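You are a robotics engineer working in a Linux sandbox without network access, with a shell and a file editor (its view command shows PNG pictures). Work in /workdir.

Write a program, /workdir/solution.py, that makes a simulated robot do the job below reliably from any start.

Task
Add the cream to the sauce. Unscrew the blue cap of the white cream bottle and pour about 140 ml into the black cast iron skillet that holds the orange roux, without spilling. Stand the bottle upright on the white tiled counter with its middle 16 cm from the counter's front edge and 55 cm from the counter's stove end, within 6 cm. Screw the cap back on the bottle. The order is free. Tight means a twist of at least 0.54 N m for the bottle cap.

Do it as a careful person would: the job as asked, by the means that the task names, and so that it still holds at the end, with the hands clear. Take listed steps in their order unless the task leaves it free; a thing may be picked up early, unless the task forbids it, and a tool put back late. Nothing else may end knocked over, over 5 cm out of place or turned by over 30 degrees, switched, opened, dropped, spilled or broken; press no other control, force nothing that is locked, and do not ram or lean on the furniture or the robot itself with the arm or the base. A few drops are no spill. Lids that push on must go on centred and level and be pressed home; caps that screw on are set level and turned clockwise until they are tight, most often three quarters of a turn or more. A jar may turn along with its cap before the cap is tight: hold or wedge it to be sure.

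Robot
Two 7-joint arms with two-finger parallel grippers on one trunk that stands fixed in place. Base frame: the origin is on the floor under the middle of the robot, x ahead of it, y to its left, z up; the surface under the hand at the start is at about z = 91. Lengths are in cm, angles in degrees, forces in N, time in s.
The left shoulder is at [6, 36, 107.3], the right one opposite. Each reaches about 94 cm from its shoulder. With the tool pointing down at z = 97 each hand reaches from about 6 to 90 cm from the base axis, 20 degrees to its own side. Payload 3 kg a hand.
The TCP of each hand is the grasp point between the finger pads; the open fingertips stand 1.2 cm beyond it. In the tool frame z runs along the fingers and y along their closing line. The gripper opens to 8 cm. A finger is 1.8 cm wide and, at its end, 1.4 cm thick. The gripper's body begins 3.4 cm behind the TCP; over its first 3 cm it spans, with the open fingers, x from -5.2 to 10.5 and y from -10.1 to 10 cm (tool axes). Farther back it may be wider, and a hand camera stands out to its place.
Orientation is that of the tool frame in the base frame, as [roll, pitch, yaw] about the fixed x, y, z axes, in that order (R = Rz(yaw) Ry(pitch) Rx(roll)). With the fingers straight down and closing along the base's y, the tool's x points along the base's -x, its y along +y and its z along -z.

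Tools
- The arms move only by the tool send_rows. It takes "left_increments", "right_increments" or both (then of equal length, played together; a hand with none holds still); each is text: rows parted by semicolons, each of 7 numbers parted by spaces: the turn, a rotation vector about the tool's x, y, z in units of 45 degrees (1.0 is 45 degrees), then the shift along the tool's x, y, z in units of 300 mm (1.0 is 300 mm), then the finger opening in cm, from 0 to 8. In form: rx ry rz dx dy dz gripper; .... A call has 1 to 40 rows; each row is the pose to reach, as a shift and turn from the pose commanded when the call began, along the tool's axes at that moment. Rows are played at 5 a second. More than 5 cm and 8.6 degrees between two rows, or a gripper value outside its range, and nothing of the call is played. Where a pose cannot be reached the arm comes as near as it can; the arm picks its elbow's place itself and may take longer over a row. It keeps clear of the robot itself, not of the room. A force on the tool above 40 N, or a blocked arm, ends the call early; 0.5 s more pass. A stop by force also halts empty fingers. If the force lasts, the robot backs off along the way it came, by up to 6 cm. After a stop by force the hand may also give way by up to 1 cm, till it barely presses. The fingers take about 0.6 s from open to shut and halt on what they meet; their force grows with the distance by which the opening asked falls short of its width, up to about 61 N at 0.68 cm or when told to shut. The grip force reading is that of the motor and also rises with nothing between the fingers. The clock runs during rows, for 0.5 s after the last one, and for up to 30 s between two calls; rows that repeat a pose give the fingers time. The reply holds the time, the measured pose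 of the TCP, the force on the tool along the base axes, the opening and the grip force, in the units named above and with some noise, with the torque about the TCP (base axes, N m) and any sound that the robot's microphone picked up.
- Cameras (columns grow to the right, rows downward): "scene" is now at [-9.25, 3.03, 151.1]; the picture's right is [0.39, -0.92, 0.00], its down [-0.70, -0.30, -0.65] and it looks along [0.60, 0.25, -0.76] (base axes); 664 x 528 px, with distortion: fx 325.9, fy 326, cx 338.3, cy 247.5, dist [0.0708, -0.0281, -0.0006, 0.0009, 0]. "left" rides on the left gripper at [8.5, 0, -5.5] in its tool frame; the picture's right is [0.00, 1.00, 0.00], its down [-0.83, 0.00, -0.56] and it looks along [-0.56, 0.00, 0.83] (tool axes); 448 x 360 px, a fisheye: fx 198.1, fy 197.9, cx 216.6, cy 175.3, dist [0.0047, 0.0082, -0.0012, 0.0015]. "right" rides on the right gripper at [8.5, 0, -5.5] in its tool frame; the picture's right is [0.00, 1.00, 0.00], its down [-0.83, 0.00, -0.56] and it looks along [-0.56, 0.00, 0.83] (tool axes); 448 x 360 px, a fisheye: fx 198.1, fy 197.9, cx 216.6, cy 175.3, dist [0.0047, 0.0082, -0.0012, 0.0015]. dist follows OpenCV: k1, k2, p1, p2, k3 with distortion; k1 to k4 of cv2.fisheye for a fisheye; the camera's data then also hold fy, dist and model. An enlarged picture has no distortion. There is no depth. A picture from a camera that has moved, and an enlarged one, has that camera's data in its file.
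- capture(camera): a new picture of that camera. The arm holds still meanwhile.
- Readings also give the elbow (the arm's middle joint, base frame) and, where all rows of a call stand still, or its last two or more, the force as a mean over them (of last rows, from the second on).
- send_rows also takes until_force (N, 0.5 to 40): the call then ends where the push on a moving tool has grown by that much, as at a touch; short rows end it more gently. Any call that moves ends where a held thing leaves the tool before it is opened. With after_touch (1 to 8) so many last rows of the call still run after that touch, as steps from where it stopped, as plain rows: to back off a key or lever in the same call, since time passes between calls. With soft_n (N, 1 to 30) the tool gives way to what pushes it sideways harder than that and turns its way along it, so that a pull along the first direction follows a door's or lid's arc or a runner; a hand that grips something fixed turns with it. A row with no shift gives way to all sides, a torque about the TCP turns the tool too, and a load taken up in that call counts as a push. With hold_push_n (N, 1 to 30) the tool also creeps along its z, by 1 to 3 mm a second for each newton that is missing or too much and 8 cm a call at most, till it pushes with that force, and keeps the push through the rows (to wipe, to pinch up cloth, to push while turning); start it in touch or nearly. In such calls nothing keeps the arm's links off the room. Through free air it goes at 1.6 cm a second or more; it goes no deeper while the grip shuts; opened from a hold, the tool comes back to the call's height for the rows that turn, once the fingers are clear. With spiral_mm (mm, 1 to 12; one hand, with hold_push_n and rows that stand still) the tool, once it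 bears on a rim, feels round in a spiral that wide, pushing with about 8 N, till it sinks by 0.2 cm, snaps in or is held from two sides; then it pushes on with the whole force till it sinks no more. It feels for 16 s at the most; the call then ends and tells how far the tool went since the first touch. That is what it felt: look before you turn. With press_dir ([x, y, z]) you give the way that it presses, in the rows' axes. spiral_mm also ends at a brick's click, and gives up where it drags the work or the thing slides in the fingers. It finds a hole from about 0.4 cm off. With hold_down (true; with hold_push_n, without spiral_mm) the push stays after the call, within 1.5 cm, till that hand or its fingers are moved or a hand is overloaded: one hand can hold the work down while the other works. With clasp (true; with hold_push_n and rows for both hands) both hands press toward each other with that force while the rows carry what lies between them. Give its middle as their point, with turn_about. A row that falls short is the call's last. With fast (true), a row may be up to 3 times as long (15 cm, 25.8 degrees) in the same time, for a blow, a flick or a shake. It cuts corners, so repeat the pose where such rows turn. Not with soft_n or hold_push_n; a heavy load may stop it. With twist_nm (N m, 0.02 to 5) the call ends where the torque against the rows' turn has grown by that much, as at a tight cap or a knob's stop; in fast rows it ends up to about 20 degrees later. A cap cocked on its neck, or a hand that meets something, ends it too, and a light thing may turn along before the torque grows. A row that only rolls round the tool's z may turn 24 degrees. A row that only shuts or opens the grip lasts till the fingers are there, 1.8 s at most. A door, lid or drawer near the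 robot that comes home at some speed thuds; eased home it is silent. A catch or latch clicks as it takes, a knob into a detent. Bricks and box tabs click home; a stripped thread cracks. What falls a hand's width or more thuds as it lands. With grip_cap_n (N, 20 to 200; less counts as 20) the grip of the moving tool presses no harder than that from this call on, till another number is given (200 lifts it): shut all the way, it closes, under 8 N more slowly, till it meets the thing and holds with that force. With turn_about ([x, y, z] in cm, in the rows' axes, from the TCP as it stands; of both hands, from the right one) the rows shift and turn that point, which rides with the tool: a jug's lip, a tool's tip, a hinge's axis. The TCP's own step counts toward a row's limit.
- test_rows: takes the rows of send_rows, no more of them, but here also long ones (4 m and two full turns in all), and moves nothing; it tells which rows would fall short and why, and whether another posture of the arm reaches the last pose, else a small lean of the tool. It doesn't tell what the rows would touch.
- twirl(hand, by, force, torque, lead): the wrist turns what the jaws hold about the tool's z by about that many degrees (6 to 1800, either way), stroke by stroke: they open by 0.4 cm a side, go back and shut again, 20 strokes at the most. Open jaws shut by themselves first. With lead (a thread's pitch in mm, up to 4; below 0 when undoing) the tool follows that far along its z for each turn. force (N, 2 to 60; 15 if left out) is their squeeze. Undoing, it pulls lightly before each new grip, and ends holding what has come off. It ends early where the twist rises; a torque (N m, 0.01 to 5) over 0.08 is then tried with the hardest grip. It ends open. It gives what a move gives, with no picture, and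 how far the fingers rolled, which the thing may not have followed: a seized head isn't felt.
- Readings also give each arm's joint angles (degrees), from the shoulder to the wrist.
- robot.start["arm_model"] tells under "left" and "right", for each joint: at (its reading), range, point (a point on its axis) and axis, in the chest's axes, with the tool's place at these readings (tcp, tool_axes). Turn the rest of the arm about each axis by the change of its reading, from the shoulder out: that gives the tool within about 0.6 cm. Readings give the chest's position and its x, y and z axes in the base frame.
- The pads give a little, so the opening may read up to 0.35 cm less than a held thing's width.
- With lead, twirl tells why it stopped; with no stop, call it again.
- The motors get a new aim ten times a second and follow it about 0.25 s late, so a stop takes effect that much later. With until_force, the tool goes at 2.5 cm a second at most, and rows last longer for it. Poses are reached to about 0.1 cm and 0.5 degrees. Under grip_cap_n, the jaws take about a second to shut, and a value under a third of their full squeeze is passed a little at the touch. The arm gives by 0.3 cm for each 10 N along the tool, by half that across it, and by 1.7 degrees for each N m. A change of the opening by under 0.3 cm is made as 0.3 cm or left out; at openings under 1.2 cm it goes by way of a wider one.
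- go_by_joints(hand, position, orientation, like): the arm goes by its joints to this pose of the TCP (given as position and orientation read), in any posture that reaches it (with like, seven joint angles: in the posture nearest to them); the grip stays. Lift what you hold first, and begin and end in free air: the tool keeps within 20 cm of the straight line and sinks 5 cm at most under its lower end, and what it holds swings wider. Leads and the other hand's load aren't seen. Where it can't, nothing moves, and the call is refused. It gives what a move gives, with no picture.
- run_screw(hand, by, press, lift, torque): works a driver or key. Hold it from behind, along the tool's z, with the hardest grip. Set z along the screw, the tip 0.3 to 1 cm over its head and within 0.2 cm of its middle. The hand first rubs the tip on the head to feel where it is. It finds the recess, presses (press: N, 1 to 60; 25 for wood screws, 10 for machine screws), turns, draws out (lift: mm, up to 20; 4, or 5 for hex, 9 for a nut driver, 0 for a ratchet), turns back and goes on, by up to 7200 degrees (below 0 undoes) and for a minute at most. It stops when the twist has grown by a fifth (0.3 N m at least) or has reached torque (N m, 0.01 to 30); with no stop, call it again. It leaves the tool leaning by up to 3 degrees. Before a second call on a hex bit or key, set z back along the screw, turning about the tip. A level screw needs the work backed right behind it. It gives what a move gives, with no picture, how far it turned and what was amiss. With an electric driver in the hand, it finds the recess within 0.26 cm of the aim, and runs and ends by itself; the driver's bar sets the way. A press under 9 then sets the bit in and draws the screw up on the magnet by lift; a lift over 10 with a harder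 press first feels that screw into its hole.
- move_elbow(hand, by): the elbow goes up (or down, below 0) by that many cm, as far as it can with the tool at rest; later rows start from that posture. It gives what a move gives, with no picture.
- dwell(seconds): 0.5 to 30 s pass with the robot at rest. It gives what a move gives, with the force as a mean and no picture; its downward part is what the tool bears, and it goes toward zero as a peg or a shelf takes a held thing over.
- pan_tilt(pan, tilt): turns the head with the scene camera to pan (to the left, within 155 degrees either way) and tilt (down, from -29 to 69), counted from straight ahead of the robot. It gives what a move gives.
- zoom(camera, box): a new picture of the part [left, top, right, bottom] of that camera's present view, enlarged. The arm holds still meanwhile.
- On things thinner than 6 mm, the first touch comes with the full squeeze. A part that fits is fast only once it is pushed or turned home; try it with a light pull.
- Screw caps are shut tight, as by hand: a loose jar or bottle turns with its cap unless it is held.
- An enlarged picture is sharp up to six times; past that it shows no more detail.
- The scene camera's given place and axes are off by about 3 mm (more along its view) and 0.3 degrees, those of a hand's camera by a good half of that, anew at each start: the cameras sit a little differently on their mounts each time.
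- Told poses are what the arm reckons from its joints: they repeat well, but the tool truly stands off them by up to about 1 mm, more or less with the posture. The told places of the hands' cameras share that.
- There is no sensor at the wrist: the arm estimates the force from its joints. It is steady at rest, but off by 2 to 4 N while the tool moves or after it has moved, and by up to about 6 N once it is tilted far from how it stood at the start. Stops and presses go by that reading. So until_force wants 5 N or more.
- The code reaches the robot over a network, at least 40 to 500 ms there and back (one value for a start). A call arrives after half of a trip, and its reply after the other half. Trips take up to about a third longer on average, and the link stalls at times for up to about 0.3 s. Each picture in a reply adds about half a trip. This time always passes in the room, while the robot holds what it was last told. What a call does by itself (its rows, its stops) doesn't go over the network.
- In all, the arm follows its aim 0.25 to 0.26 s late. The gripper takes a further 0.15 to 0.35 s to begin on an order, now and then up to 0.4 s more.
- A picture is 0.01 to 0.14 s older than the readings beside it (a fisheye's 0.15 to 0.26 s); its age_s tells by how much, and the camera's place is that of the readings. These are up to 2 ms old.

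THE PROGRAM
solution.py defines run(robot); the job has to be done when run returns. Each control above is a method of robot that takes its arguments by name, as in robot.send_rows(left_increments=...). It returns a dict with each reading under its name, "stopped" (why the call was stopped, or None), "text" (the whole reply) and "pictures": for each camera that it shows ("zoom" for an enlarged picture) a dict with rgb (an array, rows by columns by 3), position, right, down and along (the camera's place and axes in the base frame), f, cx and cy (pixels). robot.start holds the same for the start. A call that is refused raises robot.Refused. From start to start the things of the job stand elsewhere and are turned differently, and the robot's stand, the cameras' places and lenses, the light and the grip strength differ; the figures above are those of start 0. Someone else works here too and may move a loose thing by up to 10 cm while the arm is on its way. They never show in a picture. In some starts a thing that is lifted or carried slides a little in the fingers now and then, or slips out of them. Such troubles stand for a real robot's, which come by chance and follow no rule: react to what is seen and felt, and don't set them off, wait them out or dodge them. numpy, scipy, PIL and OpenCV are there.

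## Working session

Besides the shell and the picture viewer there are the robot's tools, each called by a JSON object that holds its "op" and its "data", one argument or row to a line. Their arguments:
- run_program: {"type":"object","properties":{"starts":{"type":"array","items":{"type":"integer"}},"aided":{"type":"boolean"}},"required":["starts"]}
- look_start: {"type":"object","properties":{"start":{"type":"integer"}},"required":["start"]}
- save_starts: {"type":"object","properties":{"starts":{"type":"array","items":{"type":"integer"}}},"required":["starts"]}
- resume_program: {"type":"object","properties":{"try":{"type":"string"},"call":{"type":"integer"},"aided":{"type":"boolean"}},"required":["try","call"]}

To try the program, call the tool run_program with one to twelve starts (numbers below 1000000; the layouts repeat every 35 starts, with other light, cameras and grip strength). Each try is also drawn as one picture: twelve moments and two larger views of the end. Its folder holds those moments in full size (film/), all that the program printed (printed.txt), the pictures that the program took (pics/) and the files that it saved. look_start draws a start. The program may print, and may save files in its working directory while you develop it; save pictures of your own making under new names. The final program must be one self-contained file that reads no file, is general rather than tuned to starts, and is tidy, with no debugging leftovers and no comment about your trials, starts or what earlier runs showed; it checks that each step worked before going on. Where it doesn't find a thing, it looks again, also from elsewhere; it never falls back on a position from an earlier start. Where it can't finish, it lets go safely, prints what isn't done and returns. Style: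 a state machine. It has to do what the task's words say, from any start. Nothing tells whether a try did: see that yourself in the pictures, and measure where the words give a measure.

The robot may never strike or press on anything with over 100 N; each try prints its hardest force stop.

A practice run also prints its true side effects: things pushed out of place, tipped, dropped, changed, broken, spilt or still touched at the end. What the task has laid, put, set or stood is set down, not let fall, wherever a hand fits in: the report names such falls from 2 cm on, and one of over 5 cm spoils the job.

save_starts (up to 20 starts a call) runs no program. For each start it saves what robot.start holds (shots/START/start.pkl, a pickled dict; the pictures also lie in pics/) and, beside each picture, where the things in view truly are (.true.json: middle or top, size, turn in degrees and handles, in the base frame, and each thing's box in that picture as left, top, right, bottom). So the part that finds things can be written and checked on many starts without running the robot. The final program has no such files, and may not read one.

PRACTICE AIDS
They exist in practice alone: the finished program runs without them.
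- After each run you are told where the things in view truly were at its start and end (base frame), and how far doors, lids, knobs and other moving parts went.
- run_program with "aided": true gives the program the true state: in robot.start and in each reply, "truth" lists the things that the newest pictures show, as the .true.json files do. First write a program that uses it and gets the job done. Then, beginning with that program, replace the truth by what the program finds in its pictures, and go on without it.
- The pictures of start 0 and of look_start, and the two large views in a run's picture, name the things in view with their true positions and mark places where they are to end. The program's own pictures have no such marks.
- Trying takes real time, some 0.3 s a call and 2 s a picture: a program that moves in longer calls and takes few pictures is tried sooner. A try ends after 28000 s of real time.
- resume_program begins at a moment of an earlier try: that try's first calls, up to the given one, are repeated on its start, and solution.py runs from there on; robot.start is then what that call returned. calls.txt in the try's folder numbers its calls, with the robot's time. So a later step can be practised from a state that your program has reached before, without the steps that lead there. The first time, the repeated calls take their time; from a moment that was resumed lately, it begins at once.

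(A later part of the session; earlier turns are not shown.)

```bash
cd /workdir/dev; cat p3_job.py
```

```text
# ---------------------------------------------------------------- the job

class Job:
    """A state machine: each state does one step, checks it, and returns the state that follows.

    The closed bottle is carried to its place by the cap. There the right hand takes it by the body, while the
    left hand turns the cap and, with its camera, reads the level of the cream before and after pouring.
    """

    VISITS = 8

    def __init__(self, robot):
        self.rig = Rig(robot)
        self.visits = Counter()
        self.interrupted = self.halted_hands = None
        self.lookouts = self.blind_looks = 0
        self.goal = self.inward = self.pan = self.handle = self.cap = None
        self.carrier = "right"
        self.mouth_in_hand = self.mouth_error = None
        self.full = self.left_over = self.tilt = None
        self.brim = BRIM
        self.drained_at = 0.0
        self.aloft = False
        self.capped = True
        self.placed = False

    def run(self):
        state = self.survey
        try:
            while state:
                state = self.step(state)
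        except (Stuck, self.rig.robot.Refused) as reason:
            print(f"Stopped: {reason}.")
            self.let_go()
        self.report()

    def step(self, state):
        self.visits[state.__name__] += 1
        if self.visits[state.__name__] > self.VISITS:
            raise Stuck(f"the step '{state.__name__}' keeps failing")
        try:
            return state()
        except Halted as halt:
            reason, self.halted_hands = halt.args
            print(f"The step '{state.__name__}' was cut short: {reason}.")
            if state != self.recover:
                self.interrupted = state
            return self.recover

    def let_go(self):
        """Puts down whatever is held and clears the hands."""
        for action in (self.put_down_bottle, self.put_down_cap, self.clear_hands):
            with suppress(Halted, self.rig.robot.Refused):
                action()

    def report(self):
        print(f"Poured about {self.poured:.0f} ml.")
        for done, what in ((self.dosed, f"pouring {DOSE:.0f} ml"), (self.capped, "screwing the cap on"),
                           (self.placed, "standing the bottle at its place")):
            if not done:
                print(f"Not done: {what}.")

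    @property
    def poured(self):
        return 0.0 if self.full is None else self.full - self.left_over

    @property
    def dosed(self):
        return self.poured > DOSE - DOSE_SLACK

    @property
    def pouring_over(self):
        return self.dosed or self.visits["lift"] == LIFTS or self.blind_looks >= 6

    # ---- places and poses

    def rest(self, hand):
        if hand == "right":
            return np.array([42.0, -36.0, 118.0]), tool_axes(80.0, 0.0)
        aside = 36.0 if self.pan is None else max(36.0, self.pan[1] + 20)
        return np.array([38.0, aside, 119.0]), tool_axes(TWIST_HEADING, 90.0)

    def fetch_axes(self):
        heading = heading_of(self.cap - self.rig.shoulders[self.carrier])
        bend = np.interp(gap(self.cap, self.rig.shoulders[self.carrier]), [40, 88, REACH], [45, 15, 12])
        return tool_axes(heading - SIDES[self.carrier] * bend, 0.0)

    def mouth(self):
        here, axes = self.rig.pose("right")
        return here + axes @ self.mouth_in_hand

    def note_mouth(self, point):
        """Notes where the bottle, standing on the counter, is in the right hand."""
        here, axes = self.rig.pose("right")
        self.mouth_in_hand = axes.T @ (at_height(point, COUNTER_Z + MOUTH_H) - here)

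    def spot(self):
        """The place nearest to the goal that leaves room between the bottle and the skillet."""
        shifts = np.arange(-3.0, 3.1, 0.5)
        spots = grid(self.goal, level_dir(0.0), level_dir(90.0), shifts, shifts).reshape(-1, 3)
        offsets = spots - at_height(self.pan, COUNTER_Z)
        handle = np.clip(offsets @ level_dir(self.handle), 0, PAN_HANDLE)[:, None] * level_dir(self.handle)
        room = np.minimum(np.linalg.norm(offsets, axis=1) - PAN_R, np.linalg.norm(offsets - handle, axis=1) - 1)
        away = np.linalg.norm(spots - self.goal, axis=1)
        return spots[np.argmax(np.minimum(room, BODY_R + 2.5) - 0.3 * away - 10 * (away > 3.5))]

    def tipped(self, tilt):
        """The right hand behind the skillet, rolled so that the bottle tips toward its middle."""
        ahead = level_dir(POUR_HEADING)
        behind = self.pan - (self.mouth_in_hand[0] + 5.2) * level_dir(POUR_HEADING + 90) - 3.4 * ahead
        height = np.interp(tilt, [50.0, 82.0], [TRAVEL_H, POUR_H])
        return at_height(behind, COUNTER_Z + height), turn(ahead, -tilt) @ tool_axes(POUR_HEADING, 0.0)

    # ---- moves

    def ducked(self, hand):
        """A first stop that takes a hand which points down from under the wall cupboard."""
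        here, axes = self.rig.pose(hand)
        return (np.minimum(here, [42.0, np.inf, 119.0]) if axes[2, 2] < -0.5 else here), axes

    def set_down(self, hand, height):
        """Lowers a thing, held at about that height over its foot, until it is borne."""
        rig = self.rig
        here, axes = rig.pose(hand)
        for _ in range(4):
            start = rig.pose(hand)[0][2]
            touched = rig.move(hand, (at_height(here, COUNTER_Z + height - 1.0), axes), step=0.35, until_force=8)
            if not touched or not COUNTER_Z + height + 0.5 < rig.pose(hand)[0][2] < start - 0.5:
                return

    def put_down_bottle(self):
        rig = self.rig
        if self.capped and rig.holds(self.carrier, CAP_R):
            rig.shift(self.carrier, -2 * CARRY_LIFT * UP, step=0.4, until_force=8)
        elif self.aloft and rig.holds("right", BODY_R):
            self.stand()

    def put_down_cap(self):
        if self.rig.holds("left", CAP_R):
            here, axes = self.rig.pose("left")
            high = COUNTER_Z + MOUTH_H + 4
            self.rig.move("left", (at_height(here, high), axes), (at_height(self.mouth(), high), axes))
            self.set_down("left", TWIST_H + 0.5)

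    def clear_hands(self):
        rig = self.rig
        for hand in list(rig.loads):
            rig.release(hand, OPEN if hand == "right" else AROUND_CAP)
            rig.back_off(hand, 8.0, step=1.2)

    def take_body(self, middle):
        """Takes the bottle that stands at a place with the right hand."""
        rig, axes = self.rig, tool_axes(HOLD_HEADING, 0.0)
        grasp = at_height(middle, COUNTER_Z + HOLD_H) - HOLD_DEPTH * axes[:, 2]
        rig.move("right", (grasp - 6 * axes[:, 2], axes))
        rig.move("right", (grasp, axes), step=1.0)
        self.note_mouth(middle)
        return rig.grip("right", BODY_R, 200)

    def twist_cap(self, **how):
        """Turns the cap with the left hand; gives the reply and the stops that lift and unwind the hand."""
        rig = self.rig
        wrist = rig.readings["left_joint angles"][6]
        reply = rig.call("twirl", hand="left", **how)
        rig.loads["left"], rig.jaws["left"] = CAP_R, 0.0
        above = rig.pose("left")[0] + 3.5 * UP
        wound = reply["left_joint angles"][6] - wrist
        return reply, [(above, tool_axes(TWIST_HEADING + share * wound, 90.0)) for share in (1.0, 0.5, 0.0)]

    # ---- looking

    def look_around(self):
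        """Takes a wide picture from another viewpoint each time; gives the name of its camera."""
        rig = self.rig
        camera, heading, dip = LOOKOUTS[self.lookouts % len(LOOKOUTS)]
        self.lookouts += 1
        rig.move_all({hand: [self.ducked(hand), self.rest(hand)] for hand in SIDES})
        if camera == "scene":
            rig.face(heading, dip)
        else:
            rig.move(camera, (np.array([56.0, SIDES[camera] * 20.0, 117.0]), tool_axes(heading, dip)))
            rig.capture(camera)
        return camera

    def spy_cap(self, camera):
        """The middle of the cap on the standing bottle, sought from afar."""
        wide = self.rig.views[camera]
        for pixel in blue_spots(wide):
            pic = self.rig.zoom(camera, wide["position"] + 100 * ray(wide, pixel), 14.0)
            for way, distance in blue_blobs(pic):
                standing = (COUNTER_Z + CAP_H + 0.5 - pic["position"][2]) / way[2]
                if 0.85 < distance / standing < 1.2:
                    return pic["position"] + standing * way
        return None

    def look_at_cap(self, hand, guess, radius, may_lean=True):
        """The middle and axis of the cap as a hand's camera sees it, first sought near a guess."""
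        rig = self.rig
        cap = find_cap(rig.zoom(hand, guess, radius), may_lean)
        if not cap:
            wide = rig.capture(hand)
            guesses = [wide["position"] + distance * way for way, distance in blue_blobs(wide) if distance < 45]
            for guess in guesses[:3]:
                cap = cap or find_cap(rig.zoom(hand, guess, radius), may_lean)
        return cap

    def look_at_held_cap(self):
        """How far the cap has slid in the left hand, which points down."""
        here = self.rig.pose("left")[0]
        cap = find_cap(self.rig.zoom("left", here, 3.8), may_lean=True)
        return cap[0] - self.mouth_error - here + (TWIST_H - CAP_H) * UP if cap else np.zeros(3)

    def look_into_bottle(self, mouth, slant, height):
        """A picture of the left camera from a height over the mouth, at a slant from the vertical."""
        rig, axes = self.rig, tool_axes(TWIST_HEADING, 90.0)
        here, now = rig.pose("left")
        lens = axes @ now.T @ (rig.camera("left")["position"] - here)
        there = mouth + height * (UP + np.tan(np.radians(slant)) * axes[:, 0]) - lens
        over = [(at_height(there, mouth[2] + 4.5), axes)] if gap(here, there) > 6 else []
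        rig.move("left", *over, (there, axes))
        return rig.zoom("left", mouth, 3.0)

    def look_at_mouth(self, guess):
        """The middle of the mouth as the left camera sees it."""
        for slant in (14.0, 24.0, 4.0):
            seen = fit_mouth(self.look_into_bottle(guess, slant, 10.0), guess)
            if seen is not None:
                return seen
        raise Stuck("the bottle's mouth is not to be seen")

    def sag(self):
        """How far the bottle has slid down in the right hand."""
        return LABEL_H - HOLD_H - find_pennants(self.rig.capture("right"), self.rig.pose("right"))

    def track_skillet(self):
        """Looks at the skillet again; tells whether it has been moved."""
        pic = self.rig.face(heading_of(self.pan), 52.0)
        skillet = fit_skillet(pic, self.pan)
        if skillet is None or gap(skillet[0], self.pan) < 1.5:
            return False
        self.pan, self.handle = skillet
        return True

    # ---- states

    def survey(self):
        """Finds the goal on the counter and the skillet."""
        wide = self.rig.views["scene" if self.visits["survey"] == 1 else self.look_around()]
        counter = self.goal is None and find_counter(wide)
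        if counter:
            corner, heading = counter
            self.inward = level_dir(heading)
            self.goal = corner + FROM_FRONT * self.inward - FROM_STOVE * level_dir(heading + 90)
        if self.pan is None:
            self.pan, self.handle = find_skillet(wide) or (None, None)
        return self.survey if self.goal is None or self.pan is None else self.find_bottle

    def find_bottle(self):
        self.cap = self.spy_cap("scene" if self.visits["find_bottle"] == 1 else self.look_around())
        return self.find_bottle if self.cap is None else self.approach

    def approach(self):
        """Brings the hand that reaches the bottle best before its cap."""
        rig = self.rig
        right, left = (gap(self.cap, rig.shoulders[hand]) for hand in ("right", "left"))
        self.carrier, other = ("right", "left") if right < max(left, REACH - 5) else ("left", "right")
        side, axes = SIDES[self.carrier], self.fetch_axes()
        ready = np.array([50.0, side * 22.0, 117.0]), tool_axes(-side * 60.0, 0.0)
        before = self.cap - 13 * axes[:, 2] + 2.5 * UP
        rig.move_all({self.carrier: [self.ducked(self.carrier), ready, (before + 4 * UP, axes), (before, axes)],
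                      other: [self.ducked(other), self.rest(other)]})
        return self.grip_cap

    def grip_cap(self):
        """Takes the closed bottle by its cap, from the side."""
        rig, hand = self.rig, self.carrier
        far = self.look_at_cap(hand, self.cap, 7.0)
        if not far or gap(far[0], rig.shoulders[hand]) > REACH + 1:
            return self.retreat
        self.cap = far[0]
        axes = self.fetch_axes()
        rig.move(hand, (self.cap - 10 * axes[:, 2] + 2.5 * UP, axes), (self.cap - 6 * axes[:, 2], axes), step=3.0)
        near = self.look_at_cap(hand, self.cap, 4.0)
        if near and gap(near[0], self.cap) < 1.5:
            self.cap, axes = near[0], leaning(near[1]) @ axes
            rig.move(hand, (self.cap + axes @ [CARRY_H - CAP_H, 0.0, -0.1], axes), step=2.0)
            if rig.grip(hand, CAP_R, 45):
                return self.carry
        rig.shift(hand, 2.5 * UP - 6 * axes[:, 2])
        return self.grip_cap

    def retreat(self):
        """Draws back from where the bottle is not."""
        here, axes = self.rig.pose(self.carrier)
        self.rig.move(self.carrier, (at_height(here - 6 * axes[:, 2], 118.0), axes))
        return self.find_bottle

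    def carry(self):
        """Carries the closed bottle to its place and stands it there."""
        rig, hand = self.rig, self.carrier
        self.track_skillet()
        here, axes, spot = rig.pose(hand)[0], self.fetch_axes(), self.spot()
        high = max(COUNTER_Z + CARRY_H + CARRY_LIFT, here[2] + 2)
        lifted = at_height(here - self.inward, high)
        out = lifted - np.clip((lifted - spot) @ self.inward, 0, 16) * self.inward
        end_axes = tool_axes(HOLD_HEADING if hand == "right" else HOLD_HEADING - 180, 0.0)
        rig.move(hand, (lifted, axes), step=1.5)
        rig.move(hand, (out, axes), (at_height(spot, high), end_axes), step=2.2, swing=5.0)
        self.set_down(hand, CARRY_H)
        self.cap = spot + CAP_H * UP
        rig.release(hand)
        rig.back_off(hand, 8.0, step=3.0)
        if hand == "left":
            rig.move(hand, (at_height(spot - 16 * end_axes[:, 2], 118.0), end_axes), self.rest(hand))
        return self.verify if self.pouring_over else self.hold_body

    def hold_body(self):
        """Takes the closed bottle by its body, which leaves the open fingers very little room."""
        views = [tool_axes(HOLD_HEADING + 55, 0.0), tool_axes(HOLD_HEADING, 0.0)]
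        seen = []
        self.carrier = "right"
        for axes in views:
            self.rig.move("right", (self.cap - 11 * axes[:, 2] + 2 * UP, axes))
            cap = self.look_at_cap("right", self.cap, 4.0, may_lean=False)
            if not cap or gap(cap[0], self.goal) > PLACE_SLACK:
                return self.grip_cap
            seen.append(cap[0])
            self.cap = at_height(cap[0], COUNTER_Z + CAP_H)
        # The camera's mounting error turns with the hand, so two views from different sides reveal it.
        error = np.r_[0, np.linalg.solve((views[1] - views[0])[:2, 1:], (seen[1] - seen[0])[:2])]
        if np.linalg.norm(error) > 0.9:
            return self.hold_body
        if self.take_body(self.cap - axes @ error):
            self.placed = True
            return self.uncap
        self.rig.back_off("right", 8.0, step=1.5)
        return self.hold_body

    def uncap(self):
        """Unscrews the cap and lifts it off."""
        rig, axes = self.rig, tool_axes(TWIST_HEADING, 90.0)
        twist = self.mouth() + (TWIST_H - MOUTH_H) * UP
        rig.jaws["left"] = AROUND_CAP
        rig.move("left", (twist + 9 * UP, axes), (twist + 4 * UP, axes))
        rig.move("left", (twist, axes), step=1.2)
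        self.capped = False
        _, way_up = self.twist_cap(by=-900, force=30, torque=2.5, lead=-PITCH)
        if rig.holds("left", CAP_R):
            # Turning the cap has centred the hand on the neck, which will tell the left camera's error.
            self.note_mouth(rig.pose("left")[0])
            self.mouth_error = None
            rig.move("left", way_up[0], step=0.5, until_force=12, grip_cap_n=30)
        is_off = rig.pose("left")[0][2] > way_up[0][0][2] - 2.5
        if not is_off:
            rig.release("left", AROUND_CAP)
        rig.move("left", *way_up)
        return self.check_hold if is_off else self.uncap

    def check_hold(self):
        """Sees where the open bottle stands in the right hand."""
        seen = self.look_at_mouth(self.mouth())
        if self.mouth_error is None:
            self.mouth_error = seen - self.mouth()
        self.note_mouth(seen - self.mouth_error)
        height, _, depth = self.mouth_in_hand
        is_true = abs(depth - HOLD_DEPTH) < 0.25 and abs(MOUTH_H - HOLD_H - height) < 0.5
        return self.gauge if is_true else self.regrip

    def regrip(self):
        """Lets the open bottle stand by itself and takes it anew."""
        rig = self.rig
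        guess = at_height(self.mouth(), COUNTER_Z + MOUTH_H)
        rig.release("right")
        rig.back_off("right", 6.0, step=1.2)
        mouth = self.look_at_mouth(guess) - self.mouth_error
        if not self.take_body(mouth):
            return self.regrip
        self.aloft = False
        return self.stand if gap(mouth, self.goal) > PLACE_SLACK else self.gauge

    def gauge(self):
        """Reads how much cream the bottle holds, once its wall has drained."""
        self.rig.wait(self.drained_at - self.rig.readings["t"], piece=5.0)
        mouth = self.mouth() + self.mouth_error
        slant = (0.0, 5.0, 10.0)[self.blind_looks % 3]
        depths = [fit_level(self.look_into_bottle(mouth, slant, height), mouth) for height in (3.9, 3.75, 3.6)]
        amounts = [cream_under(depth, 0.0) for depth in depths if depth]
        if len(amounts) < 2:
            self.blind_looks += 1
            if self.blind_looks < (3 if self.dosed else 6):
                return self.gauge
        elif self.full is None:
            self.full = self.left_over = np.median(amounts)
        else:
            self.left_over = min(amounts, key=lambda amount: abs(amount - self.left_over))
        return self.recap if self.pouring_over else self.lift

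    def lift(self):
        """Takes the open bottle to the back of the skillet, unless it slides in the hand."""
        rig = self.rig
        rig.move("left", (at_height(rig.pose("left")[0], 117.0), self.rest("left")[1]), self.rest("left"))
        self.track_skillet()
        here, axes = rig.pose("right")
        self.aloft, self.placed = True, False
        rig.move("right", (at_height(here, COUNTER_Z + TRAVEL_H), axes), step=2.0)
        if self.sag() > SAG_SLACK:
            return self.stand
        rig.move("right", self.tipped(0.0), step=3.0, swing=6.0)
        if self.track_skillet():
            rig.move("right", self.tipped(0.0), step=3.0)
        return self.stand if self.sag() > SAG_SLACK else self.pour

    def pour(self):
        """Tips the bottle over the skillet to the tilt at which it keeps back all but the dose."""
        if self.tilt:
            self.brim = brentq(lambda brim: cream_under(-brim, self.tilt) - self.left_over, -3.0, 5.0)
            self.tilt = None
        tilt = brentq(lambda tilt: cream_under(-self.brim, tilt) - max(self.full - DOSE, 10.0), 5.0, 175.0)
        self.rig.play({"right": [self.tipped(t) for t in np.r_[3:tilt - 40:6, tilt - 38:tilt + 1:2]]})
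        self.left_over = self.full - DOSE
        self.rig.wait(POUR_TIME, piece=1.0)
        self.tilt = tilt
        return self.stand

    def stand(self):
        """Rights the open bottle and stands it at its place."""
        rig = self.rig
        self.aloft = True
        tilt = np.degrees(np.arccos(min(rig.pose("right")[1][2, 0], 1.0)))
        if tilt > 10:
            self.drained_at = rig.readings["t"] + DRAIN_TIME
            rig.move("right", *map(self.tipped, np.linspace(tilt, 0.0, 10)[1:]), step=3.0, swing=6.0)
        (here, axes), end_axes = rig.pose("right"), tool_axes(HOLD_HEADING, 0.0)
        high = COUNTER_Z + TRAVEL_H + max(self.sag(), 0.0)
        over = at_height(self.spot() - end_axes @ self.mouth_in_hand, high)
        if gap(here, over) > 3:
            rig.move("right", (at_height(here, high), axes), (over, end_axes), step=3.0, swing=6.0)
        self.set_down("right", MOUTH_H - self.mouth_in_hand[0])
        self.note_mouth(self.mouth())
        self.aloft, self.placed = False, True
        return self.check_hold

    def recap(self):
        """Sets the cap level on the neck."""
        rig, axes = self.rig, tool_axes(TWIST_HEADING, 90.0)
        self.note_mouth(self.look_at_mouth(self.mouth()) - self.mouth_error)
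        slide = self.look_at_held_cap()
        seat = self.mouth() + (TWIST_H - MOUTH_H) * UP - slide
        rig.move("left", (seat + 4.5 * UP, axes), (seat + 2.2 * UP, axes), step=2.0)
        rig.move("left", (seat - 0.5 * UP, axes), step=0.25, until_force=6)
        if rig.pose("left")[0][2] > seat[2] + ON_RIM:
            rig.play({"left": [rig.pose("left")] * 3}, hold_push_n=6, spiral_mm=4)
        if rig.pose("left")[0][2] > seat[2] + ON_RIM:
            rig.shift("left", 3 * UP)
            return self.recap
        if np.linalg.norm(slide) > 0.35:
            rig.release("left", AROUND_CAP)
            rig.shift("left", slide)
        return self.tighten

    def tighten(self):
        """Screws the cap on; a twist that rises too early means that it is cocked."""
        reply, way_up = self.twist_cap(by=720, force=18, torque=TIGHT, lead=PITCH)
        self.capped = "torque" in (reply["stopped"] or "") and reply["fingers rolled"] > 120
        self.rig.release("left", AROUND_CAP)
        self.rig.move("left", *way_up, step=2.0)
        return self.withdraw if self.capped else self.uncap

    def withdraw(self):
        rig = self.rig
        rig.move("left", (self.mouth() + 9 * UP, self.rest("left")[1]), self.rest("left"))
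        self.cap = at_height(self.mouth(), COUNTER_Z + CAP_H)
        self.clear_hands()
        return self.verify

    def verify(self):
        """Sees, with the hands clear, that the closed bottle stands upright at its place."""
        self.carrier, axes = "right", tool_axes(HOLD_HEADING, 0.0)
        self.rig.move("right", (self.cap - 15 * axes[:, 2] + 2 * UP, axes))
        cap = self.look_at_cap("right", self.cap, 4.5)
        self.placed = bool(cap) and gap(cap[0], self.goal) < PLACE_SLACK and abs(cap[0][2] - self.cap[2]) < 1.0
        return None if self.placed else self.grip_cap

    def recover(self):
        """Takes stock after a move was cut short."""
        rig = self.rig
        if self.interrupted == self.carry and rig.lost(self.carrier):
            self.cap = at_height(rig.pose(self.carrier)[0], COUNTER_Z + CAP_H)
            rig.release(self.carrier)
            rig.back_off(self.carrier, 8.0, step=3.0)
            return self.grip_cap
        if rig.lost("right"):
            return self.regrip
        if self.aloft:
            return self.stand
        if rig.lost("left"):
            raise Stuck("the cap has fallen")
        for hand in set(self.halted_hands) - set(rig.loads):
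            rig.back_off(hand, 5.0, step=2.0)
        return self.interrupted


def run(robot):
    Job(robot).run()
```

```bash
cd /workdir/dev; cat p9_dev.py; echo ------; cat datagrab.py; echo ------; cat dump.py; echo -----; cat sm.sh; echo ----; cat resume.py; echo ---; cat x4.py; echo ---; cat ed.py
```

```text
# ======== development logging
import time as _time
np.set_printoptions(precision=2, suppress=True, linewidth=220)
_log = open("log.txt", "a", buffering=1)
def L(*a): print(*a, file=_log)
_call = Rig.call
_n = [0]
def _logged(self, control, **k):
    w = _time.time(); r = _call(self, control, **k); _n[0] += 1
    R = self.readings
    hs = [h for h in SIDES if h + "_increments" in k or k.get("hand") == h]
    if control == "twirl": hs = list(SIDES)
    L("  #%d %s t=%s wall=%.0f" % (_n[0], control, r.get("t"), _time.time() - w), {a: b for a, b in k.items() if "incr" not in a})
    for h in hs:
        L("      ", h, R[h + "_position"], "z", self.pose(h)[1][:, 2], "F", R[h + "_contact_force"], "T", R[h + "_torque"], "w", R[h + "_width"], R[h + "_grasp_force"], "q", np.round(R[h + "_joint angles"]).astype(int), "el", np.round(R[h + "_elbow"]))
    ex = [l for l in r["text"].split("\n") if not l.startswith(("t:", "left_", "right_", "chest", "head", "taken", "left joints", "right joints")) and "times; it has" not in l]
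    if ex: L("       !!", ex)
    if control in ("capture", "zoom"):
        for t in r.get("truth", []):
            if t["name"] in ("crema bottle", "bottle cap", "cast iron skillet"): L("       truth", t["name"], t["centre"], "yaw", t["yaw"], "tilt", t["tilt"])
    return r
Rig.call = _logged
def _wrap(name, show=lambda r: r):
    f = globals()[name]
    def g(*a, **k):
        r = f(*a, **k); L("    ", name, "->", show(r), DBG); DBG.clear(); return r
    globals()[name] = g
for _f in ("fit_cap", "fit_mouth", "fit_skillet", "find_counter", "fit_level"): _wrap(_f)
import functools as _ft, inspect as _insp
def _state(name):
    f = getattr(Job, name)
    @_ft.wraps(f)
    def g(self, *a, **k):
        L("STATE", name, _time.strftime("%X"), "t", self.rig.readings["t"], {k: (round(float(v), 2) if isinstance(v, float) else v) for k, v in vars(self).items() if k in ("cap", "full", "left_over", "tilt", "brim", "mouth_in_hand", "cap_in_hand", "mouth_error") and v is not None})
        return f(self, *a, **k)
    setattr(Job, name, g)
_names = [n for n, v in vars(Job).items() if _insp.isfunction(v)]
for _f in _names[_names.index("survey"):]: _state(_f)

import pickle as _pk, sys as _sys
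_zoom = Rig.zoom
def _z(self, name, point, radius):
    p = _zoom(self, name, point, radius)
    f = _sys._getframe(1)
    _pk.dump(dict(pic=p, name=name, point=point, who=(f.f_code.co_name, f.f_back.f_code.co_name), poses={h: self.pose(h) for h in SIDES}, truth={t["name"]: t for t in self.readings.get("truth", [])}), open("z_%03d.pkl" % _n[0], "wb"))
    return p
Rig.zoom = _z
------
_w=Rig.wait
def _c3(self,seconds,piece):
    if piece==1.0: self.zoom('scene',self.pose('right')[0]+self.pose('right')[1][:,0]*9,20)
    return _w(self,seconds,piece)
Rig.wait=_c3
_wrap('find_pennants')
------
def lift(self):
    if REAL and self.visits['lift']==1: return _lift(self)
    self.track_skillet=lambda:False
    self.pan=np.array([self.goal[0]-5,self.goal[1]-2,95.]);self.sag=lambda:0
    _lift(self)
    self.rig.play({"right": [self.tipped(t) for t in np.r_[3:60:6, 60:90:2]]})
    for t in range(92,118,4): self.rig.play({"right": [self.tipped(t),self.tipped(t+2)]})
    _w(self.rig,4,1.)
_lift=Job.lift;Job.lift=lift
_ga=Job.gauge
def gauge(self):
    r=_ga(self);return self.lift if r==self.recap else r
Job.gauge=gauge
-----
for d in "$@"; do echo "${d##*start}: $(grep -E "STATE|pennants|fit_level" $d/log.txt | sed -E 's/^STATE ([a-z_]+).*/\1/; s/.*pennants -> ([0-9]+\.[0-9]).*/p\1/; s/.*fit_level -> ([0-9]+\.[0-9]{2}|None).*/\1/' | tr '\n' ' ' | sed 's/survey find_bottle approach grip_cap carry/../; s/hold_body uncap check_hold/../; s/recap tighten withdraw verify/END/' | cut -c1-420)"; done
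----

def resumed(robot, **loads):
    class R2:
        def __getattr__(s,n): return getattr(robot,n)
    r=R2(); st=dict(robot.start); st.update(robot.dwell(seconds=.5)); st['pictures']={c:robot.capture(camera=c)['pictures'][c] for c in('scene','left','right')}; r.start=st
    j=Job(r);g=j.rig;g.loads=loads
    for h in loads: g.jaws[h]=0.
    return j,g
---
def run(robot):
    j,g=resumed(robot,left=CAP_R,right=BODY_R)
    j.pan=np.array([26.7,10.4,95.5]);j.handle=89.;j.goal=np.array([33.,-10,91]);j.mouth_in_hand=np.array([11.64,0,.45]);j.mouth_error=np.zeros(3)
    def look(r=9): g.zoom('scene',np.array([34.,8.,99.]),r)
    for i in range(4):
        look();g.call('dwell',seconds=.8)
    look()
    g.move("right", *map(j.tipped, np.linspace(85.5, 0.0, 10)[1:]), step=3.0, swing=6.0)
    g.zoom('scene',g.pose('right')[0]+4*UP,11)
    j.stand()
    g.zoom('scene',np.array([42.,6.,92.]),12);g.zoom('scene',j.pan,20);g.zoom('scene',j.goal+8*UP,13)
---
def sub(f,*pairs):
    s=open(f).read()
    for a,b in pairs:
        assert s.count(a)==1,(a,s.count(a));s=s.replace(a,b)
    open(f,'w').write(s)
def method(f,name,text):
    import re
    s=open(f).read()
    m=re.search(r'^( *)def '+name+r'\(.*?\n(?:(?:\1 +.*)?\n)*',s,re.M)
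    tail='\n' if m[1] else '\n\n'
    if m[0].endswith('\n\n\n'): tail='\n\n'
    open(f,'w').write(s[:m.start()]+(text.strip('\n')+'\n'+tail if text else '')+s[m.end():])
```

```bash
cd /workdir; ls -d runs/02[1-5]*; for d in runs/023_* runs/024_*; do echo $d; grep -E "STATE (stand|lift)" $d/log.txt | cut -c1-330; grep fit_level $d/log.txt | cut -c1-60; done
```

```text
runs/021_start14
runs/021_start16
runs/021_start19
runs/021_start21
runs/021_start22
runs/021_start24
runs/021_start28
runs/021_start31
runs/021_start32
runs/021_start33
runs/021_start34
runs/021_start4
runs/022_start35
runs/022_start36
runs/022_start37
runs/022_start38
runs/022_start39
runs/022_start40
runs/022_start41
runs/022_start42
runs/022_start43
runs/022_start44
runs/022_start45
runs/022_start46
runs/023_start39
runs/023_start41
runs/023_start42
runs/023_start44
runs/024_start39
runs/024_start41
runs/024_start42
runs/024_start44
runs/025_start44
runs/023_start39
STATE lift 06:55:51 t 94.6 {'cap': array([ 37.78, -20.36, 108.67]), 'mouth_in_hand': array([11.65, -0.01,  0.62]), 'mouth_error': array([ 0.19, -0.06, -0.11]), 'full': 255.52, 'left_over': 255.52, 'brim': 0.4}
STATE stand 07:00:04 t 119.7 {'cap': array([ 37.78, -20.36, 108.67]), 'mouth_in_hand': array([11.65, -0.01,  0.62]), 'mouth_error': array([ 0.19, -0.06, -0.11]), 'full': 255.52, 'left_over': 115.52, 'tilt': 90.95, 'brim': 0.4}
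STATE lift 07:02:38 t 149.8 {'cap': array([ 37.78, -20.36, 108.67]), 'mouth_in_hand': array([11.54, -0.02,  0.64]), 'mouth_error': array([ 0.19, -0.06, -0.11]), 'full': 255.52, 'left_over': 126.56, 'tilt': 90.95, 'brim': 0.4}
     fit_level -> 10.771435589572638 [(array([-0.05,  0.04, 
     fit_level -> 10.769870593929602 [(array([-0.04,  0.05, 
     fit_level -> 10.7948746344605 [(array([-0.04,  0.01, 10
     fit_level -> 13.96298072710585 [(array([-0.09, -0.02, 1
     fit_level -> 13.971109587068936 [(array([-0.1 , -0.03, 
     fit_level -> 13.950862124671495 [(array([-0.11, -0.03, 
runs/023_start41
STATE lift 06:55:48 t 98.9 {'cap': array([ 37.69,  -5.06, 108.67]), 'mouth_in_hand': array([11.62, -0.02,  0.4 ]), 'mouth_error': array([ 0.13, -0.19, -0.08]), 'full': 281.39, 'left_over': 281.39, 'brim': 0.4}
STATE stand 06:59:54 t 122.6 {'cap': array([ 37.69,  -5.06, 108.67]), 'mouth_in_hand': array([11.62, -0.02,  0.4 ]), 'mouth_error': array([ 0.13, -0.19, -0.08]), 'full': 281.39, 'left_over': 141.39, 'tilt': 89.41, 'brim': 0.4}
STATE lift 07:02:26 t 152.5 {'cap': array([ 37.69,  -5.06, 108.67]), 'mouth_in_hand': array([11.57,  0.04,  0.42]), 'mouth_error': array([ 0.13, -0.19, -0.08]), 'full': 281.39, 'left_over': 146.98, 'tilt': 89.41, 'brim': 0.4}
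     fit_level -> 10.151937774264447 [(array([-0.01, -0.02, 
     fit_level -> 10.15542659550868 [(array([ 0.03, -0.03, 1
     fit_level -> 10.146158719277791 [(array([ 0.02, -0.03, 
     fit_level -> 13.419454213082673 [(array([-0.03, -0.08, 
     fit_level -> 13.428468741945105 [(array([-0.03, -0.06, 
     fit_level -> 13.428439243285911 [(array([ 0.  , -0.07, 
runs/023_start42
STATE lift 06:55:59 t 99.3 {'cap': array([ 38.06, -10.84, 108.67]), 'mouth_in_hand': array([11.58,  0.05,  0.53]), 'mouth_error': array([-0.2 ,  0.08,  0.16]), 'full': 325.8, 'left_over': 325.8, 'brim': 0.4}
STATE stand 07:00:26 t 124.3 {'cap': array([ 38.06, -10.84, 108.67]), 'mouth_in_hand': array([11.58,  0.05,  0.53]), 'mouth_error': array([-0.2 ,  0.08,  0.16]), 'full': 325.8, 'left_over': 185.8, 'tilt': 86.92, 'brim': 0.4}
STATE lift 07:02:30 t 154.2 {'cap': array([ 38.06, -10.84, 108.67]), 'mouth_in_hand': array([11.57,  0.14,  0.6 ]), 'mouth_error': array([-0.2 ,  0.08,  0.16]), 'full': 325.8, 'left_over': 191.9, 'tilt': 86.92, 'brim': 0.4}
     fit_level -> 9.091803711970998 [(array([0.02, 0.  , 9.0
     fit_level -> 9.083721482044036 [(array([0.05, 0.01, 9.0
     fit_level -> 9.094345920575925 [(array([0.03, 0.01, 9.0
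     fit_level -> 12.290535696131487 [(array([-0.03, -0.12, 
     fit_level -> 12.293515865918758 [(array([ 0.  , -0.13, 
     fit_level -> 12.293144200161034 [(array([-0.  , -0.12, 
runs/023_start44
STATE lift 06:56:23 t 99.8 {'cap': array([ 32.5 , -10.32, 108.67]), 'mouth_in_hand': array([11.64,  0.04,  0.64]), 'mouth_error': array([-0.1 ,  0.02,  0.16]), 'full': 349.34, 'left_over': 349.34, 'brim': 0.4}
STATE stand 07:00:39 t 123.8 {'cap': array([ 32.5 , -10.32, 108.67]), 'mouth_in_hand': array([11.64,  0.04,  0.64]), 'mouth_error': array([-0.1 ,  0.02,  0.16]), 'full': 349.34, 'left_over': 209.34, 'tilt': 85.65, 'brim': 0.4}
STATE lift 07:03:04 t 153.8 {'cap': array([ 32.5 , -10.32, 108.67]), 'mouth_in_hand': array([11.65,  0.12,  0.64]), 'mouth_error': array([-0.1 ,  0.02,  0.16]), 'full': 349.34, 'left_over': 220.8, 'tilt': 85.65, 'brim': 0.4}
     fit_level -> 8.546441978618775 [(array([ 0.06, -0.  ,  
     fit_level -> 8.53066269170814 [(array([0.04, 0.02, 8.53
     fit_level -> 8.49461113936843 [(array([0.06, 0.  , 8.49
     fit_level -> 11.599419764753785 [(array([-0.14,  0.01, 
     fit_level -> 11.574922142993547 [(array([-0.06, -0.01, 
     fit_level -> 11.59938965004705 [(array([-0.05, -0.04, 1
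runs/024_start39
STATE lift 07:14:14 t 94.0 {'cap': array([ 37.49, -20.53, 108.67]), 'mouth_in_hand': array([11.61, -0.08,  0.54]), 'mouth_error': array([ 0.17,  0.03, -0.11]), 'full': 253.81, 'left_over': 253.81, 'brim': 0.4}
     fit_level -> 10.811702385710154 [(array([-0.05, -0.02, 
     fit_level -> 10.801289513093849 [(array([-0.02, -0.01, 
     fit_level -> 10.845388278678337 [(array([-0.01, -0.04, 
runs/024_start41
STATE lift 07:14:26 t 99.7 {'cap': array([ 37.95,  -5.42, 108.67]), 'mouth_in_hand': array([11.62, -0.02,  0.4 ]), 'mouth_error': array([ 0.12, -0.19, -0.06]), 'full': 280.73, 'left_over': 280.73, 'brim': 0.4}
     fit_level -> 10.175963537718692 [(array([ 0.02, -0.04, 
     fit_level -> 10.169046702059344 [(array([ 0.02, -0.01, 
     fit_level -> 10.158278393035737 [(array([ 0.02, -0.01, 
runs/024_start42
STATE lift 07:14:30 t 100.1 {'cap': array([ 37.86, -10.55, 108.67]), 'mouth_in_hand': array([11.65,  0.08,  0.39]), 'mouth_error': array([-0.19,  0.06,  0.16]), 'full': 325.28, 'left_over': 325.28, 'brim': 0.4}
     fit_level -> 9.098787517359114 [(array([-0.01, -0.01,  
     fit_level -> 9.103598984564515 [(array([0. , 0. , 9.1])
     fit_level -> 9.10753073932531 [(array([ 0.  , -0.04,  9
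runs/024_start44
STATE lift 07:14:36 t 100.2 {'cap': array([ 32.2 , -10.17, 108.67]), 'mouth_in_hand': array([11.67, -0.  ,  0.45]), 'mouth_error': array([-0.05,  0.06,  0.17]), 'full': 348.37, 'left_over': 348.37, 'brim': 0.4}
     fit_level -> 8.551914007069428 [(array([ 0.03, -0.  ,  
     fit_level -> 8.55751040296483 [(array([ 0.02, -0.01,  8
     fit_level -> 8.464828849907938 [(array([ 0.03, -0.01,  
```

```bash
cd /workdir; cat dev/calib.py; for d in runs/021_* runs/022_* runs/020_*; do echo "$d $(grep -E "STATE stand" $d/log.txt | head -1 | sed -E "s/.*'full'/full/") $(grep fit_level $d/log.txt | sed -E 's/.*-> ([0-9]+\.[0-9]{2}|None).*/\1/' | tr '\n' ' ')"; done
```

```text
POURS=1
_t=Job.tipped
def tipped(self,t):
    p=self.pan;self.pan=np.array([self.goal[0]-5,self.goal[1]-2,95.]);r=_t(self,t);self.pan=p;return r
Job.tipped=tipped
_li=Job.look_into_bottle
def look_into_bottle(self,m,s,h):
    r=_li(self,m,s,h)
    if s==0 and self.pours:
        for i in range(4):
            L("SINCE",self.rig.readings["t"]-self.drained_at+DRAIN_TIME);fit_level([r],m)
            self.rig.wait(8,5.);r=_li(self,m,s,h)
        L("SINCE",self.rig.readings["t"]-self.drained_at+DRAIN_TIME)
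    if s==0: _li(self,m,20.,8.)
    return r
Job.look_into_bottle=look_into_bottle
runs/021_start14 full: 263.89, 'left_over': 123.89, 'tilt': 90.44, 'brim': 0.4} 10.57 14.06 14.07 14.07 14.05 14.05 
runs/021_start16 full: 268.06, 'left_over': 128.06, 'tilt': 90.19, 'brim': 0.4} 10.47 13.97 13.97 13.97 13.99 14.01 
runs/021_start19 full: 309.36, 'left_over': 169.36, 'tilt': 87.82, 'brim': 0.4} 9.48 None None 12.79 12.84 None None None 
runs/021_start21 full: 295.29, 'left_over': 155.29, 'tilt': 88.61, 'brim': 0.4} 9.82 13.30 13.31 13.30 13.27 13.28 
runs/021_start22 full: 277.31, 'left_over': 137.31, 'tilt': 89.64, 'brim': 0.4} 10.24 13.88 13.88 13.89 13.89 13.91 
runs/021_start24 full: 332.43, 'left_over': 192.43, 'tilt': 86.56, 'brim': 0.4} 8.93 12.25 12.23 12.22 12.22 12.22 
runs/021_start28 full: 361.38, 'left_over': 221.38, 'tilt': 85.01, 'brim': 0.4} 8.24 11.72 11.71 11.74 11.73 11.73 
runs/021_start31 full: 301.13, 'left_over': 161.13, 'tilt': 88.28, 'brim': 0.4} 9.68 13.19 13.20 13.20 13.17 13.18 
runs/021_start32 full: 370.45, 'left_over': 230.45, 'tilt': 84.53, 'brim': 0.4} 8.02 11.72 11.71 11.67 11.70 11.68 
runs/021_start33 full: 280.38, 'left_over': 140.38, 'tilt': 89.47, 'brim': 0.4} 10.17 13.56 13.65 13.63 13.62 None None 13.64 
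runs/021_start34 full: 271.32, 'left_over': 131.32, 'tilt': 90.0, 'brim': 0.4} 10.39 13.76 None None None 13.82 
runs/021_start4 full: 374.08, 'left_over': 234.08, 'tilt': 84.34, 'brim': 0.4} 7.93 11.51 11.54 11.52 11.52 11.53 
runs/022_start35 full: 302.46, 'left_over': 302.46, 'brim': 0.4} 9.64 9.64 9.63 9.64 9.67 9.63 9.63 9.65 9.65 9.68 9.66 9.65 9.63 9.67 9.68 9.66 9.64 9.75 9.66 9.66 9.69 9.64 9.64 9.63 
runs/022_start36 full: 289.71, 'left_over': 289.71, 'brim': 0.4} 9.97 9.95 9.94 9.91 9.94 9.93 9.96 9.95 9.95 9.93 9.94 9.93 9.91 9.94 9.91 9.95 9.94 9.93 9.93 9.92 9.92 9.96 9.95 9.95 
runs/022_start37 full: 353.07, 'left_over': 213.07, 'tilt': 85.45, 'brim': 0.4} 8.41 8.44 8.44 11.68 11.66 11.67 
runs/022_start38 full: 328.54, 'left_over': 188.54, 'tilt': 86.77, 'brim': 0.4} 9.03 9.00 9.02 12.24 12.23 12.25 
runs/022_start39 full: 255.09, 'left_over': 115.09, 'tilt': 90.98, 'brim': 0.4} 10.79 10.78 10.78 14.06 14.03 14.03 
runs/022_start40 full: 320.44, 'left_over': 180.44, 'tilt': 87.21, 'brim': 0.4} 9.22 9.22 9.22 12.42 12.42 12.40 
runs/022_start41 full: 279.99, 'left_over': 139.99, 'tilt': 89.49, 'brim': 0.4} 10.18 10.18 10.19 13.49 13.50 13.48 
runs/022_start42 full: 325.78, 'left_over': 185.78, 'tilt': 86.92, 'brim': 0.4} 9.11 9.09 9.09 12.44 12.44 12.46 
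runs/022_start43 full: 306.29, 'left_over': 306.29, 'brim': 0.4} 9.55 9.54 9.56 9.55 9.58 9.54 9.55 9.57 9.50 9.58 9.53 9.52 12.82 12.88 12.72 
runs/022_start44 full: 348.09, 'left_over': 208.09, 'tilt': 85.71, 'brim': 0.4} 8.55 8.57 8.53 11.74 11.71 11.71 
runs/022_start45 full: 276.9, 'left_over': 276.9, 'brim': 0.4} 10.23 10.25 10.26 10.26 10.24 10.23 13.33 13.34 13.32 
runs/022_start46 full: 264.23, 'left_over': 124.23, 'tilt': 90.42, 'brim': 0.4} 10.56 10.56 10.56 None None 13.76 None 13.62 None None None None 
runs/020_start19 full: 309.41, 'left_over': 169.41, 'tilt': 87.82, 'brim': 0.4} 9.48 None 12.23 None 13.04 
runs/020_start20 full: 289.05, 'left_over': 149.05, 'tilt': 88.97, 'brim': 0.4} 9.97 None 13.00 
runs/020_start21 full: 295.85, 'left_over': 155.85, 'tilt': 88.58, 'brim': 0.4} 9.80 None 12.87 
runs/020_start22 full: 275.95, 'left_over': 135.95, 'tilt': 89.72, 'brim': 0.4} 10.28 
runs/020_start23 full: 314.06, 'left_over': 174.06, 'tilt': 87.56, 'brim': 0.4} 9.37 None 12.31 None 12.68 
runs/020_start24 full: 332.07, 'left_over': 192.07, 'tilt': 86.58, 'brim': 0.4} 8.94 11.79 12.31 
runs/020_start25 full: 294.44, 'left_over': 154.44, 'tilt': 88.66, 'brim': 0.4} 9.84 None 12.84 None 13.35 
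runs/020_start27 full: 360.43, 'left_over': 220.43, 'tilt': 85.06, 'brim': 0.4} 8.26 
runs/020_start28 full: 361.51, 'left_over': 221.51, 'tilt': 85.0, 'brim': 0.4} 8.23 11.41 
runs/020_start29 full: 310.27, 'left_over': 170.27, 'tilt': 87.77, 'brim': 0.4} 9.46 None 12.32 None 13.30 
runs/020_start30 full: 303.16, 'left_over': 163.16, 'tilt': 88.17, 'brim': 0.4} 9.63 12.67 
runs/020_start5 full: 287.01, 'left_over': 147.01, 'tilt': 89.08, 'brim': 0.4} 10.01 None 12.83 None 13.63 
```

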